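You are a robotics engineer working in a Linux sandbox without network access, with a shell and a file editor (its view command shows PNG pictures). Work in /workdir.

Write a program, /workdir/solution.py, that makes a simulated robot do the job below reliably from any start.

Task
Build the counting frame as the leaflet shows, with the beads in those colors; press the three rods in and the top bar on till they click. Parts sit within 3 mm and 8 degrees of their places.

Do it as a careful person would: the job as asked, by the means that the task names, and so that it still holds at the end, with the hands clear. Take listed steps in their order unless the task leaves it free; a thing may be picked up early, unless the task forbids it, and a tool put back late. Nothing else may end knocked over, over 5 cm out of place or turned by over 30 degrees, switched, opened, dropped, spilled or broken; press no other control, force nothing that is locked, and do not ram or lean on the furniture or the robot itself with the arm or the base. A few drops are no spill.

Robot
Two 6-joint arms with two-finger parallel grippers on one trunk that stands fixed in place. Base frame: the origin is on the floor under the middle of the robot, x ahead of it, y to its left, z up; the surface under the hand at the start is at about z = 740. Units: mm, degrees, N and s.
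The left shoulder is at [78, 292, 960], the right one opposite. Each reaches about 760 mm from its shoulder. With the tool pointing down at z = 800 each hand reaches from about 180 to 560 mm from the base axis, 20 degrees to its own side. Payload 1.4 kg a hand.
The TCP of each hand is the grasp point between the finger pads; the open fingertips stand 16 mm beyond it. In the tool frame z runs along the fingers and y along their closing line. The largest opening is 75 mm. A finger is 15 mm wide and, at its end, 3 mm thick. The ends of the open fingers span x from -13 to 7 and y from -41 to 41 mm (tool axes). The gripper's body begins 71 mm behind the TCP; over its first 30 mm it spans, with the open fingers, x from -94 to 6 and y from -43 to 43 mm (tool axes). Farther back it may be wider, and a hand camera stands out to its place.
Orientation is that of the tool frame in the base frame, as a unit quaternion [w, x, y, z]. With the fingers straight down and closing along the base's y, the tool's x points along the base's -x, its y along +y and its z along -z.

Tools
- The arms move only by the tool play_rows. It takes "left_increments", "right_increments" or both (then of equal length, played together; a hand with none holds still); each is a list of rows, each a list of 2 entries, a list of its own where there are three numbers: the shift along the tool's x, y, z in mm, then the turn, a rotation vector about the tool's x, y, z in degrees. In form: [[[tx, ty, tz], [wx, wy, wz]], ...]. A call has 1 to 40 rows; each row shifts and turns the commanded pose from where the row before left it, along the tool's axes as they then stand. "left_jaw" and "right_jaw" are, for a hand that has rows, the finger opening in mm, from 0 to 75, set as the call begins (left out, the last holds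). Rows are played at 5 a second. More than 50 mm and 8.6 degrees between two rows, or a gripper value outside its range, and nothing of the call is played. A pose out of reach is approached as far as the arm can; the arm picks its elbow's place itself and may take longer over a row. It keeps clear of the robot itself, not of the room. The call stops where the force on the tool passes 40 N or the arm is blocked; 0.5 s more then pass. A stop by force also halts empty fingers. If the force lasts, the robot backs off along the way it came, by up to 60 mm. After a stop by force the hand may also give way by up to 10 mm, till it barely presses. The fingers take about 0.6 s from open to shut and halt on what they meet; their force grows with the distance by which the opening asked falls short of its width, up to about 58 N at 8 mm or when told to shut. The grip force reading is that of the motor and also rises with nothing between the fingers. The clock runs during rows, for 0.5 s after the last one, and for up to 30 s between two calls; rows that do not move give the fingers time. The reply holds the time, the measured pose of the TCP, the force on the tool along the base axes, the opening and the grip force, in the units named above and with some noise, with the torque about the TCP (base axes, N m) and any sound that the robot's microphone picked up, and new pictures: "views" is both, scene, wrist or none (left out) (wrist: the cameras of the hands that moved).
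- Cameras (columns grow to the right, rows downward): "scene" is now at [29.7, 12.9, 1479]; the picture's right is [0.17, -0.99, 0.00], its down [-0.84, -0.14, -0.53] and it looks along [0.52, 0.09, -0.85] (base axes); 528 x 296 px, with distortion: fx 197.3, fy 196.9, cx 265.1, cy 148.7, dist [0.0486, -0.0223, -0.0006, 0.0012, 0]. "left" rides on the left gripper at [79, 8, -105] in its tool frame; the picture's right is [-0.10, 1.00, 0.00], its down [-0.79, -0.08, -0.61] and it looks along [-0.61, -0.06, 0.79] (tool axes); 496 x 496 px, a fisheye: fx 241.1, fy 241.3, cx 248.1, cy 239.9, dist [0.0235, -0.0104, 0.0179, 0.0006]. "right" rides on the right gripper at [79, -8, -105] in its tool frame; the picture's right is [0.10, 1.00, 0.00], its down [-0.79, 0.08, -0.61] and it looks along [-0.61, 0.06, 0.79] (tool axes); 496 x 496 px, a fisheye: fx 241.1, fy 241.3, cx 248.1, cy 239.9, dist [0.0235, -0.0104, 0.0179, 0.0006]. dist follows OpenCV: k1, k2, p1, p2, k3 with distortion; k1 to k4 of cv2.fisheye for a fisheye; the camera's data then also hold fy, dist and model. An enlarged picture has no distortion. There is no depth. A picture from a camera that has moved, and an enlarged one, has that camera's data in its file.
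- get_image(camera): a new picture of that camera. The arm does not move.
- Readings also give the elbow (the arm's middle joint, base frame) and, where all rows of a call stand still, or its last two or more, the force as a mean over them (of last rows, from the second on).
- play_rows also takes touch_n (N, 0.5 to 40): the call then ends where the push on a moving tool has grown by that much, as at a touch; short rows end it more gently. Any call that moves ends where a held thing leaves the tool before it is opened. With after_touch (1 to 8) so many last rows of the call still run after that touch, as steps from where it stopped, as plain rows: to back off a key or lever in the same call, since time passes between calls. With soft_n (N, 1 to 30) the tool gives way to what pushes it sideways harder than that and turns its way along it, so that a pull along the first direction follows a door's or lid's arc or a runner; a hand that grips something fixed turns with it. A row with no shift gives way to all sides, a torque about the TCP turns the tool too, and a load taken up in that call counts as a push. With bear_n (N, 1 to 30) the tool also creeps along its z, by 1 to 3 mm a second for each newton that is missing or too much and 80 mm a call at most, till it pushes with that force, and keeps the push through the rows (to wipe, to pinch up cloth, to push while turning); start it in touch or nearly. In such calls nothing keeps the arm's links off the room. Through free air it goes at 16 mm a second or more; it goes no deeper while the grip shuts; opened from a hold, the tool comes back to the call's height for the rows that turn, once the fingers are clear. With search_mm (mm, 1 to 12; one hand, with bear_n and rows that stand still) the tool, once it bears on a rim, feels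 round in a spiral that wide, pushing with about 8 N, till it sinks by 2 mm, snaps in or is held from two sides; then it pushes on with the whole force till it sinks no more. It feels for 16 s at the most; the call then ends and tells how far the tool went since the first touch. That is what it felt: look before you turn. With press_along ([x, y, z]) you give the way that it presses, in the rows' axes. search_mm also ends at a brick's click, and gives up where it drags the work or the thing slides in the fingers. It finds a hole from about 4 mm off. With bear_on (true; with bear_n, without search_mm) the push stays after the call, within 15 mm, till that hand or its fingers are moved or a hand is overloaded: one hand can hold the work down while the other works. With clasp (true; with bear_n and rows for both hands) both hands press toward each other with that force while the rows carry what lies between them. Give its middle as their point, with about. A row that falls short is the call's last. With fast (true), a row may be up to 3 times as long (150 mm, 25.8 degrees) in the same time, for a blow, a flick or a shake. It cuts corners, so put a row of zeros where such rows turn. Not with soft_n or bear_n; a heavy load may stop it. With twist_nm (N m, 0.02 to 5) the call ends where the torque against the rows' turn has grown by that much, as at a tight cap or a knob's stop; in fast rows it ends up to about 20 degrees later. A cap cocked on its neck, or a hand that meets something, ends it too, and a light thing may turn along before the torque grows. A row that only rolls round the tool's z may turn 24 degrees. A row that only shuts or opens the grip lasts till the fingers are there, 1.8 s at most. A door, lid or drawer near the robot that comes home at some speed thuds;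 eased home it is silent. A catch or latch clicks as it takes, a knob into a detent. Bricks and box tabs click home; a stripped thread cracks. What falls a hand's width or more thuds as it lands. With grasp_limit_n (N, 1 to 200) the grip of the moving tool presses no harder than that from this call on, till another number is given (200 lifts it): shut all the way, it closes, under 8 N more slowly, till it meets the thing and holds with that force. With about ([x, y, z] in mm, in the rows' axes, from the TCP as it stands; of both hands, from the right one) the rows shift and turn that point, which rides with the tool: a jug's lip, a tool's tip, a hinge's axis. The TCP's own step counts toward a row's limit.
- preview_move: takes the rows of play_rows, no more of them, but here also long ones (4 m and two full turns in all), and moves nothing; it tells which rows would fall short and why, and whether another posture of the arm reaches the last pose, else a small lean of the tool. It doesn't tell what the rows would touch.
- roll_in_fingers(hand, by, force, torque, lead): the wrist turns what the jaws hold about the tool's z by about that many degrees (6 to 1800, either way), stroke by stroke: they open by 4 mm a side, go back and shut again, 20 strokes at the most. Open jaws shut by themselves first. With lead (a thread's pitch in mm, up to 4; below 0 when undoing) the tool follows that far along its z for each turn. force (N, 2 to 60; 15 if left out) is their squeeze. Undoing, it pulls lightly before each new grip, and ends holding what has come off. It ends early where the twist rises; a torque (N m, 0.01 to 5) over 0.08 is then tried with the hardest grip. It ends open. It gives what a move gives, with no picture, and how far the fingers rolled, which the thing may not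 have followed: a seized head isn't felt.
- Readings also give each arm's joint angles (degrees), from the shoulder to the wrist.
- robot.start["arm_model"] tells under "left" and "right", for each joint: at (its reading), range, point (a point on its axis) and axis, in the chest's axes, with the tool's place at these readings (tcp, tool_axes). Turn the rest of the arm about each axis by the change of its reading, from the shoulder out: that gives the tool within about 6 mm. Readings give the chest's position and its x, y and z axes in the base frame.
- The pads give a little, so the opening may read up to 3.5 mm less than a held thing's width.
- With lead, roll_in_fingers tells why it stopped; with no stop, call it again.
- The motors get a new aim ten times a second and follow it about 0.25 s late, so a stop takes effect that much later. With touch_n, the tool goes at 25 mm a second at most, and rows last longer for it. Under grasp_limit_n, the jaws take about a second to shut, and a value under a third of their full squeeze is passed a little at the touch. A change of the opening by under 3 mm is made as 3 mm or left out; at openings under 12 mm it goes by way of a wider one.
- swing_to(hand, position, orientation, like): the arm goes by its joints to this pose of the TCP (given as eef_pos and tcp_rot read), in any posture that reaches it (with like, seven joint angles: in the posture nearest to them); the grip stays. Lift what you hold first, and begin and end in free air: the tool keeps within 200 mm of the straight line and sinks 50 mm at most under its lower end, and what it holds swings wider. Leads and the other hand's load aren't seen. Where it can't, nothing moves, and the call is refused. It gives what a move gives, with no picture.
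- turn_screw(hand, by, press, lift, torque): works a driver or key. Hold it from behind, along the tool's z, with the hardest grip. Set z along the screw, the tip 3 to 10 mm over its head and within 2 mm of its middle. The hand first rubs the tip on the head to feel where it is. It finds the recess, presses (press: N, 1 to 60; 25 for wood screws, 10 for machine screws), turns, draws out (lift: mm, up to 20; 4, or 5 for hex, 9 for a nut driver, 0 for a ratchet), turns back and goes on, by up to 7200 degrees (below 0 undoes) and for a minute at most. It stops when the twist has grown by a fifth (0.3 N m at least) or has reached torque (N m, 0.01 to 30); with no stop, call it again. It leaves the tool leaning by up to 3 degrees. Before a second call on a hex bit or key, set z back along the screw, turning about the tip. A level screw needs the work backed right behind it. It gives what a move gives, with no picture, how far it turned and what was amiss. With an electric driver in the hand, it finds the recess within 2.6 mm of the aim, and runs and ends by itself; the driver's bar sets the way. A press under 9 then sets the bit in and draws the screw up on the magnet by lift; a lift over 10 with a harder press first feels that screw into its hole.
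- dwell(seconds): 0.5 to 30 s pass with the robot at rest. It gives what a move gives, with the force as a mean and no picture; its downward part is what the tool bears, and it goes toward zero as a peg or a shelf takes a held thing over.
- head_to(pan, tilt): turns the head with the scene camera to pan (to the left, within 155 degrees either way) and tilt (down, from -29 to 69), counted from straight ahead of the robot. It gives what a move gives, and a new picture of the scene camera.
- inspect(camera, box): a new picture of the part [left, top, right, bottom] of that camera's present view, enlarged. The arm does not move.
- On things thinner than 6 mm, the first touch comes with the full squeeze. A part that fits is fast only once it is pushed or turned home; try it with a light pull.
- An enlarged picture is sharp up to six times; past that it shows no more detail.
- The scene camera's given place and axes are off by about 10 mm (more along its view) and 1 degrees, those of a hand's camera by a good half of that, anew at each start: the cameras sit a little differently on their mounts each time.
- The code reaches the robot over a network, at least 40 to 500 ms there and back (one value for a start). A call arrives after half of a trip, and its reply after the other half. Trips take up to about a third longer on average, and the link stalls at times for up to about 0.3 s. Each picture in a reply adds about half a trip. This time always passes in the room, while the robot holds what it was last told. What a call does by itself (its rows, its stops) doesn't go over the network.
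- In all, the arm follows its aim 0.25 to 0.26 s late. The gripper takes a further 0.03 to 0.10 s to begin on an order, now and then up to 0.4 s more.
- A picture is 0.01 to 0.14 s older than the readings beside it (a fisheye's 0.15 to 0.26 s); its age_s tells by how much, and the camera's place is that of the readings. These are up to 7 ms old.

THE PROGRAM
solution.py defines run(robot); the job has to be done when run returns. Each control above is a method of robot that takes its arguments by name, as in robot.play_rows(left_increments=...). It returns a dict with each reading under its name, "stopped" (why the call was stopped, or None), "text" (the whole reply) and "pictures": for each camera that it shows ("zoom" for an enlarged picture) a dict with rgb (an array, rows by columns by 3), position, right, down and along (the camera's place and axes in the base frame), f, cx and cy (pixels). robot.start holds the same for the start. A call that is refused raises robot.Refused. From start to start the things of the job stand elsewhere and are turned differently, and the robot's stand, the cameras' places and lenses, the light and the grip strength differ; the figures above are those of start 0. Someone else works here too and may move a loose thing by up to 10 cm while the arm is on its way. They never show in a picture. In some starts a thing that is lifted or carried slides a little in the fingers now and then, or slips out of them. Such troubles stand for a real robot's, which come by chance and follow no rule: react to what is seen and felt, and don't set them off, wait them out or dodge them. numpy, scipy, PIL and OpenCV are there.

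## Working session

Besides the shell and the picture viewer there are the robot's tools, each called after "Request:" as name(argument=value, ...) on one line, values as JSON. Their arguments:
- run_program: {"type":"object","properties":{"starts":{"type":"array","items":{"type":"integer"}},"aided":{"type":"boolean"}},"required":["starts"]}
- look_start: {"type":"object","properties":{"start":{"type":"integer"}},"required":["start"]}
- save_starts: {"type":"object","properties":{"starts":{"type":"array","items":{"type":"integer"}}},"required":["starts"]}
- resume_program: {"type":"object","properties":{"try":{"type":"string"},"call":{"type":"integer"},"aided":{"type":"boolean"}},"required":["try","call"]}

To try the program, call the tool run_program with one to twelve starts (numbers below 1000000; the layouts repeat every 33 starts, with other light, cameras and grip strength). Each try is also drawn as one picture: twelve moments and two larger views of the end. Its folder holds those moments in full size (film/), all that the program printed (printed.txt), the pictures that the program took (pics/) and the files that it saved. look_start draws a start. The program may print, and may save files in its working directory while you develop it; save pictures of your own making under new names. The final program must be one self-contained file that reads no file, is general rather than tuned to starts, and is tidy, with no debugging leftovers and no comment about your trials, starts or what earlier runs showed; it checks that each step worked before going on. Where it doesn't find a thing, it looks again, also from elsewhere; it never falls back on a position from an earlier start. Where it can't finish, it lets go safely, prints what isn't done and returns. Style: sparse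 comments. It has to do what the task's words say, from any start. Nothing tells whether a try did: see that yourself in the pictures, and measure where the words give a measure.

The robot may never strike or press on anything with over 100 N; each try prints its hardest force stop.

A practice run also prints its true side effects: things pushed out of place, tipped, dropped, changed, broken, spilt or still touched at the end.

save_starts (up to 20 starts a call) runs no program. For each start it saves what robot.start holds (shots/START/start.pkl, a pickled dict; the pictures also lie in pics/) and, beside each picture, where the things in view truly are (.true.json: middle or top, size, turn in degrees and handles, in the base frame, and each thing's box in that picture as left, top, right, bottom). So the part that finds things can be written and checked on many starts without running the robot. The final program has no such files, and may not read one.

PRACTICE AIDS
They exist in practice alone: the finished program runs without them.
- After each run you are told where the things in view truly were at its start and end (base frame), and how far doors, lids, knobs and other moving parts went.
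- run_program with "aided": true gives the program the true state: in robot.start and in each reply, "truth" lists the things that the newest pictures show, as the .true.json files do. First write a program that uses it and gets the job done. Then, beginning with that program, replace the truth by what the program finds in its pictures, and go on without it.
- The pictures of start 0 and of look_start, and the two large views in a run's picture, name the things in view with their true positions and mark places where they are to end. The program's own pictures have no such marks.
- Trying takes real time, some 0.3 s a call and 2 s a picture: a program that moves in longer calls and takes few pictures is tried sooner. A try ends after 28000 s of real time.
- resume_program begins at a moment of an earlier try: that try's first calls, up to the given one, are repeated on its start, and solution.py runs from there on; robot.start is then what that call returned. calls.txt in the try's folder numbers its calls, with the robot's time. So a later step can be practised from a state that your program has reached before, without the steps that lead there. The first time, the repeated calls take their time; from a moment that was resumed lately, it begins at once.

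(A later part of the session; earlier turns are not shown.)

View /workdir/tmp/m.png

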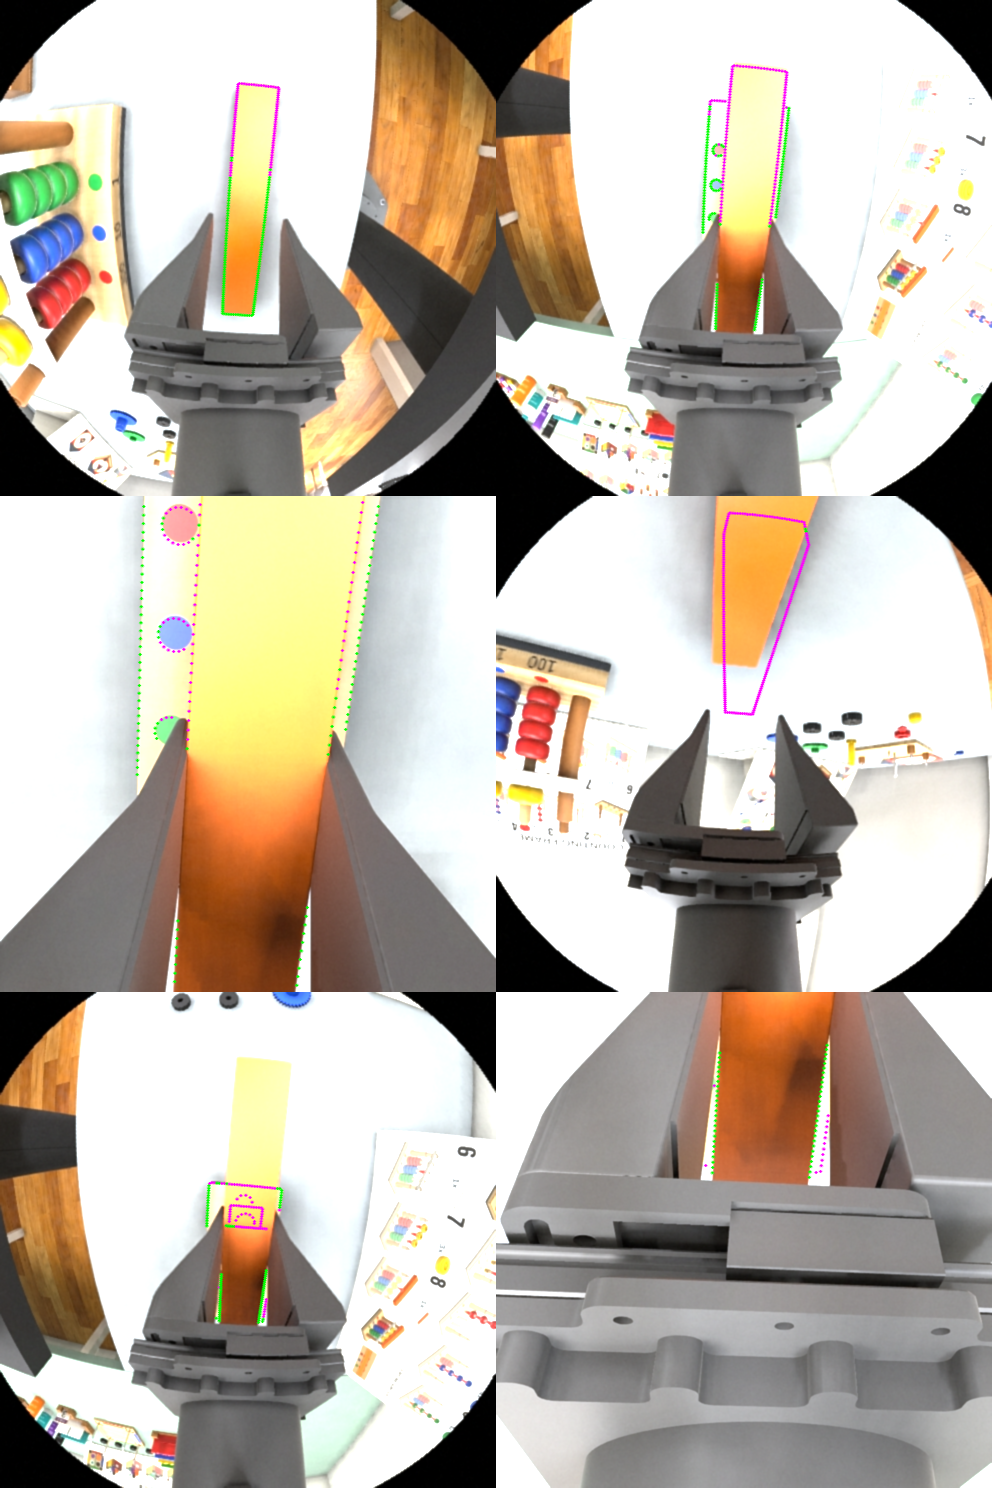

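```bash
cd /workdir && ls && wc -l src/* && cat src/c_vision.py
```

```text
__pycache__
a_.py
an1.py
an10.py
an11.py
an12.py
an13.py
an14.py
an15.py
an16.py
an17.py
an18.py
an2.py
an20.py
an21.py
an22.py
an23.py
an24.py
an25.py
an26.py
an27.py
an28.py
an29.py
an3.py
an30.py
an31.py
an32.py
an4.py
an40.py
an41.py
an42.py
an43.py
an44.py
an5.py
an50.py
an51.py
an52.py
an53.py
an54.py
an55.py
an56.py
an57.py
an58.py
an59.py
an6.py
an7.py
an8.py
an9.py
b2.py
bench.py
build.sh
cal.py
cmds.py
dev.py
dims.py
dims2.py
drop.py
dry.py
e1.py
e10.py
e2.py
e3.py
e4.py
e5.py
e6.py
e7.py
e8.py
e9.py
e_.py
ed.py
exp_cal.py
explib.py
fing.py
fr.py
kin.py
kin0.py
lg.py
mk.sh
mont.py
near.py
off.py
pics
pl.py
pl2.py
rep.py
rods.py
runs
shots
solution.py
src
src_018
src_023
src_027
src_028
src_030
start0
sv.py
t1.py
t2.py
t3.py
t4.py
t5.py
t6.py
t7.py
tmp
tr.py
v.py
v2.py
v3.py
xl.py
   136 src/a_geom.py
   300 src/c_vision.py
   136 src/d_models.py
   274 src/e_arm.py
   382 src/f_world.py
   382 src/g_plan.py
   600 src/h_job.py
  2210 total
# ---------------------------------------------------------------- pictures

# hue from, hue to, least and most saturation, least brightness (grey is 1)
COLOURS = {
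    "red": (-14, 11, 0.42, 2, 0.09),
    "blue": (210, 255, 0.40, 2, 0.09),
    "green": (98, 155, 0.36, 2, 0.07),
    "yellow": (41, 64, 0.52, 2, 0.22),
    "orange": (11, 29, 0.48, 2, 0.25),
    "brown": (13, 32, 0.42, 2, 0.18),
    "brass": (28, 54, 0.66, 2, 0.20),
    "tan": (27, 62, 0.19, 0.64, 0.42),
    "warm": (22, 62, 0.17, 2, 0.08),
    "white": (0, 360, -1, 0.17, 0.85),
}


def ramp(x, width):
    return np.clip(0.5 + x / width, 0, 1)


def likeness(rgb, colour):
    hsv = cv2.cvtColor(rgb, cv2.COLOR_RGB2HSV)
    h, s, v = hsv[..., 0], hsv[..., 1], hsv[..., 2]
    if colour == "black":
        return ramp(0.65 - v, 0.3) * ramp(0.13 - s * v, 0.06)
    h0, h1, s0, s1, v0 = COLOURS[colour]
    hue = 1.0 if h1 - h0 >= 360 else ramp((h1 - h0) / 2 - np.abs(wrap(h - (h0 + h1) / 2)), 5)
    return hue * ramp(s - s0, 0.12) * ramp(s1 - s, 0.1) * ramp(v - v0, min(v0, 0.15))


def grey_of(rgb):
    rgb = rgb.reshape(-1, 3).astype(np.float32)
    top = rgb.max(1)
    dull = (top > 70) & (top < 245) & (top - rgb.min(1) < 0.2 * top)
    return np.median(rgb[dull & (rgb[:, 1] < 0.527 * (rgb[:, 0] + rgb[:, 2]))], 0)


class Picture:
    def __init__(self, data, grey):
        self.rgb = cv2.GaussianBlur(data["rgb"].astype(np.float32), (0, 0), 0.7) / grey
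        self.size = np.array(self.rgb.shape[1::-1])
        self.f = np.array([data["f"], data.get("fy", data["f"])])
        self.lens, self.k = data.get("model"), data.get("dist")
        self.c = np.array([data["cx"], data["cy"]]) - 0.5 * (self.lens == "fisheye")
        u, _, vt = np.linalg.svd(np.array([data["right"], data["down"], data["along"]]).T)
        self.read = frame(data["position"], u @ vt)
        self.pose = self.read

    def bend(self, r):
        k, r2 = self.k, r * r
        if self.lens == "fisheye":
            return 1 + r2 * (k[0] + r2 * (k[1] + r2 * (k[2] + r2 * k[3])))
        return 1 + r2 * (k[0] + r2 * k[1]) if self.lens else np.ones_like(r)

    def pixels(self, P):
        """Pixels of points given in the camera's frame."""
        side = norm(P[..., :2], axis=-1) + 1e-9
        if self.lens == "fisheye":
            r = np.arctan2(side, P[..., 2])
        else:
            r = side / np.maximum(P[..., 2], 1e-3)
        return P[..., :2] * (r * self.bend(np.minimum(r, 1.5)) / side)[..., None] * self.f + self.c

    def rays(self, uv):
        u = (np.asarray(uv, float) - self.c) / self.f
        r = bent = norm(u, axis=-1) + 1e-9
        for _ in range(8):
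            r = bent / self.bend(r)
        angle = r if self.lens == "fisheye" else np.arctan(r)
        return np.concatenate([u * (np.sin(angle) / bent)[..., None], np.cos(angle)[..., None]], -1)

    def project(self, P):
        return self.pixels(carry(inv(self.pose), P))

    def on_level(self, uv, z):
        d = self.rays(uv) @ self.pose[:3, :3].T
        return self.pose[:3, 3] + d * (z - self.pose[2, 3]) / np.minimum(d[..., 2:], -1e-3)

    def shows(self, uv, rim=3):
        inside = ((uv >= rim) & (uv < self.size - 1 - rim)).all(-1)
        return inside & (norm(uv - self.c, axis=-1) < 272) if self.lens == "fisheye" else inside

    def sample(self, uv):
        return cv2.remap(self.rgb, uv.astype(np.float32), None, cv2.INTER_LINEAR,
                         borderMode=cv2.BORDER_REPLICATE)


class Edge:
    """The outline of a convex body or, given the way it faces, the rim of a flat patch or hole."""

    def __init__(self, points, colour, solid=0, facing=None, hole=False, heights=None, dense=1.0):
        self.points, self.colour, self.solid = points, colour, solid
        self.facing, self.hole, self.heights, self.dense = facing, hole, heights, dense
        self.centre = points.mean(0)

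    def moved(self, T, solid):
        return Edge(carry(T, self.points), self.colour, self.solid + solid,
                    None if self.facing is None else T[:3, :3] @ self.facing, self.hole,
                    self.heights and tuple(np.add(self.heights, T[2, 3])), self.dense)

    def samples(self, eye, f):
        """Points along the edge, and points a little off the coloured side."""
        if self.facing is not None and unit(eye - self.centre) @ self.facing < (0.15 if self.hole else 0.04):
            return np.zeros((2, 0, 3))
        along = unit(self.centre - eye)
        across = aligning(UP, along)[:, :2]
        d = self.points - eye
        plane = (d @ across) / np.maximum(d @ along, 1.0)[:, None]
        ring = cv2.convexHull(plane.astype(np.float32) * 1000, returnPoints=False).ravel()
        if len(ring) < 3:
            return np.zeros((2, 0, 3))
        a, b = d[ring], d[np.roll(ring, -1)]
        normals = unit(np.cross(a, b)) * (1 if self.hole else -1)
        normals *= np.sign(np.sum(np.cross(a, b) @ along))
        ends = np.cumsum(norm(unit(b) - unit(a), axis=1))
        n = int(np.clip(self.dense * ends[-1] * f / 5, 14, 90 * self.dense))
        at = (np.arange(n) + 0.5) / n * ends[-1]
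        i = np.searchsorted(ends, at)
        begins = np.r_[0, ends[:-1]]
        s = ((at - begins[i]) / (ends[i] - begins[i]))[:, None]
        ra, rb = norm(a[i], axis=1)[:, None], norm(b[i], axis=1)[:, None]
        s = s * ra / (s * ra + (1 - s) * rb)
        P = eye + a[i] * (1 - s) + b[i] * s
        keep = np.ones(n, bool)
        if self.heights:
            keep = (P[:, 2] > self.heights[0]) & (P[:, 2] < self.heights[1])
        return np.array([P, P + normals[i] * 0.1])[:, keep]


def visible_edges(pic, model, T, screens):
    """Unhidden edge points of a model at T (camera frame), their pixels, normals and colours."""
    eye = inv(T)[:3, 3]
    parts = [e.samples(eye, pic.f[0]) for e in model.edges]
    P, Q = np.concatenate(parts, 1)
    index = np.repeat(np.arange(len(parts)), [p.shape[1] for p in parts])
    C = carry(T, P)
    uv = pic.pixels(C)
    keep = pic.shows(uv) & (C[:, 2] > 15)
    own = np.array([e.solid for e in model.edges])[index]
    for i, solid in enumerate(model.solids):
        keep &= (own == i) | ~solid.hides(eye, P, 0.4)
    for solid, to_solid, margin in screens:
        if keep.any():
            keep[keep] = ~solid.hides(to_solid[:3, 3], carry(to_solid, C[keep]), margin)
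    normal = unit(pic.pixels(carry(T, Q[keep])) - uv[keep])
    return P[keep], uv[keep], normal, np.array([e.colour for e in model.edges])[index[keep]]


def find_edges(pic, uv, normal, colours, reach, rim):
    """How far along each normal its edge lies (px), how well it shows, and whether it could."""
    pitch = max(0.5, reach.max() / 28)
    half, gap, deep = (max(1, round(px / pitch)) for px in (1.0, 2.0, max(rim, 2.0)))
    n = int(np.ceil(reach.max() / pitch)) + deep + 1
    t = np.arange(-n, n + 1) * pitch
    line = uv[:, None] + t[:, None] * normal[:, None]
    side = normal[:, None, ::-1] * [1, -1]
    rgb = (pic.sample(line - side) + pic.sample(line) + pic.sample(line + side)) / 3
    change = np.roll(rgb, half, 1) - np.roll(rgb, -half, 1)
    strength = norm(change, axis=2)
    score, blind = np.zeros_like(strength), rgb[:, n].max(1) < 0.12
    for colour in set(colours):
        k = colours == colour
        like = likeness(rgb[k], colour)
        inner, outer = np.maximum(np.roll(like, gap, 1), 0.7 * np.roll(like, deep, 1)), np.roll(like, -gap, 1)
        blind[k] |= np.minimum(inner, outer)[:, n] > 0.5
        if colour in ("white", "black"):
            strength[k] = np.maximum(change[k].sum(2) * (0.6 if colour == "white" else -0.6), 0)
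            outer = outer * 0.3
        if colour == "warm":
            tint = rgb[k] / (rgb[k].mean(2, keepdims=True) + 0.05)
            strength[k] = 2 * norm(np.roll(tint, half, 1) - np.roll(tint, -half, 1), axis=2)
        score[k] = strength[k] / (strength[k] + 0.25) * inner * (1 - 0.8 * outer)
    peak = (strength >= np.roll(strength, 1, 1)) & (strength > np.roll(strength, -1, 1))
    score *= peak & (np.abs(t) <= reach[:, None])
    best = (score * np.exp(-0.7 * (t / reach[:, None]) ** 2)).argmax(1).clip(1, 2 * n - 1)
    rows = np.arange(len(uv))
    a, b, c = (strength[rows, best + i] for i in (-1, 0, 1))
    offset = t[best] + pitch * np.clip(0.5 * (a - c) / np.minimum(a - 2 * b + c, -1e-6), -1, 1)
    return offset, np.clip((score[rows, best] - 0.04) / 0.3, 0, 1), blind


class Fit:
    """A model's pose in the camera's frame, fitted to the edges in pictures from one place.

    The seventh unknown is how far all edges seem to lie outward, in pixels.
    """

    def __init__(self, pics, model, guess, cover, screens=(), reach=6.0, start=np.zeros(6)):
        prior = np.pad(np.linalg.inv(cover), (0, 1))
        prior[6, 6] = 1 / model.blur**2
        self.pose, self.share, self.count = guess, 0.0, 0
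        T = guess @ step(start)
        for mm in [reach * 0.6**i for i in range(8) if reach * 0.6**i > 1.2] + [1.2, 1.0]:
            found = list(filter(None, (self.measure(pic, model, T, screens, mm) for pic in pics)))
            if not found:
                return
            J, offset, weight, blind, scale = (np.concatenate(x) for x in zip(*found))
            drift, v = np.r_[step_of(inv(guess) @ T), 0], np.zeros(7)
            for width in (0.7, 0.45, 0.3, 0.2, 0.2):
                soft = np.maximum(scale * width, 0.45)
                w = weight / (1 + ((offset - J @ v) / soft) ** 2) ** 2 / (2 * soft) ** 2
                info = J.T @ (J * w[:, None])
                v = np.linalg.solve(info + prior, J.T @ (w * offset) - prior @ drift)
            T = T @ step(v[:6])
        hit = (weight > 0.15) & (np.abs(offset - J @ v) < np.maximum(0.9, 0.45 * scale))
        self.pose, self.count = T, int(hit.sum())
        due, ways = np.where(blind & ~hit, 0.35, 1), np.abs(unit(J[:, :3])) > 0.1
        self.share = min(self.count / due.sum(), 0.2 + ((hit * 1.0 @ ways + 1) / (due @ ways + 1)).min())
        self.info = info[:6, :6] - np.outer(info[6, :6], info[6, :6]) / (info[6, 6] + prior[6, 6])
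        self.pull = (self.info + prior[:6, :6]) @ step_of(inv(guess) @ T)

    @staticmethod
    def measure(pic, model, T, screens, mm):
        P, uv, normal, colours = visible_edges(pic, model, T, screens)
        if len(P) < 6:
            return None
        per_mm = pic.f[0] / norm(carry(T, P), axis=1)
        scale = np.maximum(mm * per_mm, 2.0)
        J = [((pic.pixels(carry(T @ step(e * 0.02), P)) - uv) * normal).sum(1) / 0.02
             for e in np.eye(6)]
        return np.transpose(J + [np.ones(len(P))]), *find_edges(pic, uv, normal, colours, scale, per_mm.mean()), scale

    def finding(self, floor):
        """W and r such that W times the step from the guess is r, with unit noise."""
        value, axes = np.linalg.eigh(self.info)
        value, axes = value[value > 1e-3], axes[:, value > 1e-3]
        noise = np.diag(max(1.0, self.count / 60) / value) + axes.T @ np.diag(np.square(floor)) @ axes
        white = np.linalg.inv(np.linalg.cholesky(noise))
        return white @ axes.T, white @ (axes.T @ self.pull / value)


def shows_ferrule(pics, T):
    """Whether the lower end of a rod at T (camera frame) is of a deeper colour than its wood."""
    P = carry(T, block((-2, 2), (-2, 2), np.array([5, 8, 11, 25, 30, 35]) - ROD / 2))
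    for pic in pics:
        if pic.shows(pic.pixels(P)).all():
            s = cv2.cvtColor(pic.sample(pic.pixels(P).reshape(4, 6, 2)), cv2.COLOR_RGB2HSV)[..., 1]
            return s[:, :3].mean() > s[:, 3:].mean() + 0.12
    return False


class TopView:
    """Pictures from one place, laid out on a level just over the table."""

    CORNER, CELL, SHAPE, LEVEL = np.array([150.0, -660.0]), 2.0, (350, 620), TABLE + 10

    def __init__(self, pics):
        P = self.place(np.moveaxis(np.indices(self.SHAPE), 0, -1))
        P = np.dstack([P, np.full(self.SHAPE, self.LEVEL)])
        self.pic, self.then, self.rgb = pics[0], pics[0].pose, np.zeros(P.shape, np.float32)
        for pic in pics:
            C = carry(inv(pic.pose), P)
            uv = pic.pixels(C)
            shown = pic.shows(uv, 1) & (C[..., 2] > 20)
            self.rgb[shown] = pic.sample(uv)[shown]

    def place(self, cells):
        return self.CORNER + np.asarray(cells) * self.CELL

    def peaks(self, score, least, apart, most):
        score = score.copy()
        for _ in range(most):
            i, j = np.unravel_index(score.argmax(), score.shape)
            if score[i, j] < least:
                return
            yield i, j
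            cv2.circle(score, (int(j), int(i)), int(apart), -1, -1)

    def at_height(self, xy, z):
        """Where a point of this view lies, by the camera's pose as it is now believed."""
        ray = self.pic.pose[:3, :3] @ carry(inv(self.then), (*xy, self.LEVEL))
        return (self.pic.pose[:3, 3] + ray * (z - self.pic.pose[2, 3]) / ray[2])[:2]

    def discs(self, colour, most=9):
        r = norm(np.indices((31, 31)) - 15, axis=0) * self.CELL
        inner, outer = (r > 7) & (r < 15), (r > 23) & (r < 28)
        kernel = inner / inner.sum() - 1.2 * outer / outer.sum()
        score = cv2.filter2D(likeness(self.rgb, colour), -1, kernel.astype(np.float32))
        return [flat(*self.at_height(self.place(cell), TABLE + 8), TABLE + 8)
                for cell in self.peaks(score, 0.35, 26 / self.CELL, most)]

    def oblongs(self, colour, length, width, top, most=6):
        """Likely places (x, y and yaw) of a box of this colour and size."""
        like = likeness(self.rgb, colour)
        if colour == "white":
            like *= ramp(self.rgb.min(2) - 1.15, 0.3)
        like = cv2.resize(like, None, fx=0.5, fy=0.5, interpolation=cv2.INTER_AREA)
        u, v = (np.indices((67, 67)) - 33) * 2 * self.CELL
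        scores, yaws = [], np.arange(0, 180, 4.0)
        for a in np.radians(yaws):
            out = np.maximum(np.abs(u * np.cos(a) + v * np.sin(a)) - length / 2,
                             np.abs(v * np.cos(a) - u * np.sin(a)) - width / 2)
            inner, outer = ramp(-out, 4), ramp(6 - np.abs(out - 12), 4)
            scores.append(cv2.filter2D(like, -1, (inner / inner.sum() - outer / outer.sum())))
        scores = np.array(scores)
        return [(*self.at_height(self.place((2 * i + 0.5, 2 * j + 0.5)), top), yaws[scores[:, i, j].argmax()])
                for i, j in self.peaks(scores.max(0), 0.25, 20 / self.CELL, most)]
```

```bash
cd /workdir; cat build.sh
```

```text
#!/bin/bash
# build.sh [extra files] -> solution.py ; build.sh final -> without #dbg lines
cd /workdir
if [ "$1" = final ]; then cat src/*.py | grep -v '#dbg$' > solution.py; else cat src/*.py "$@" > solution.py; fi
python -m py_compile solution.py
```

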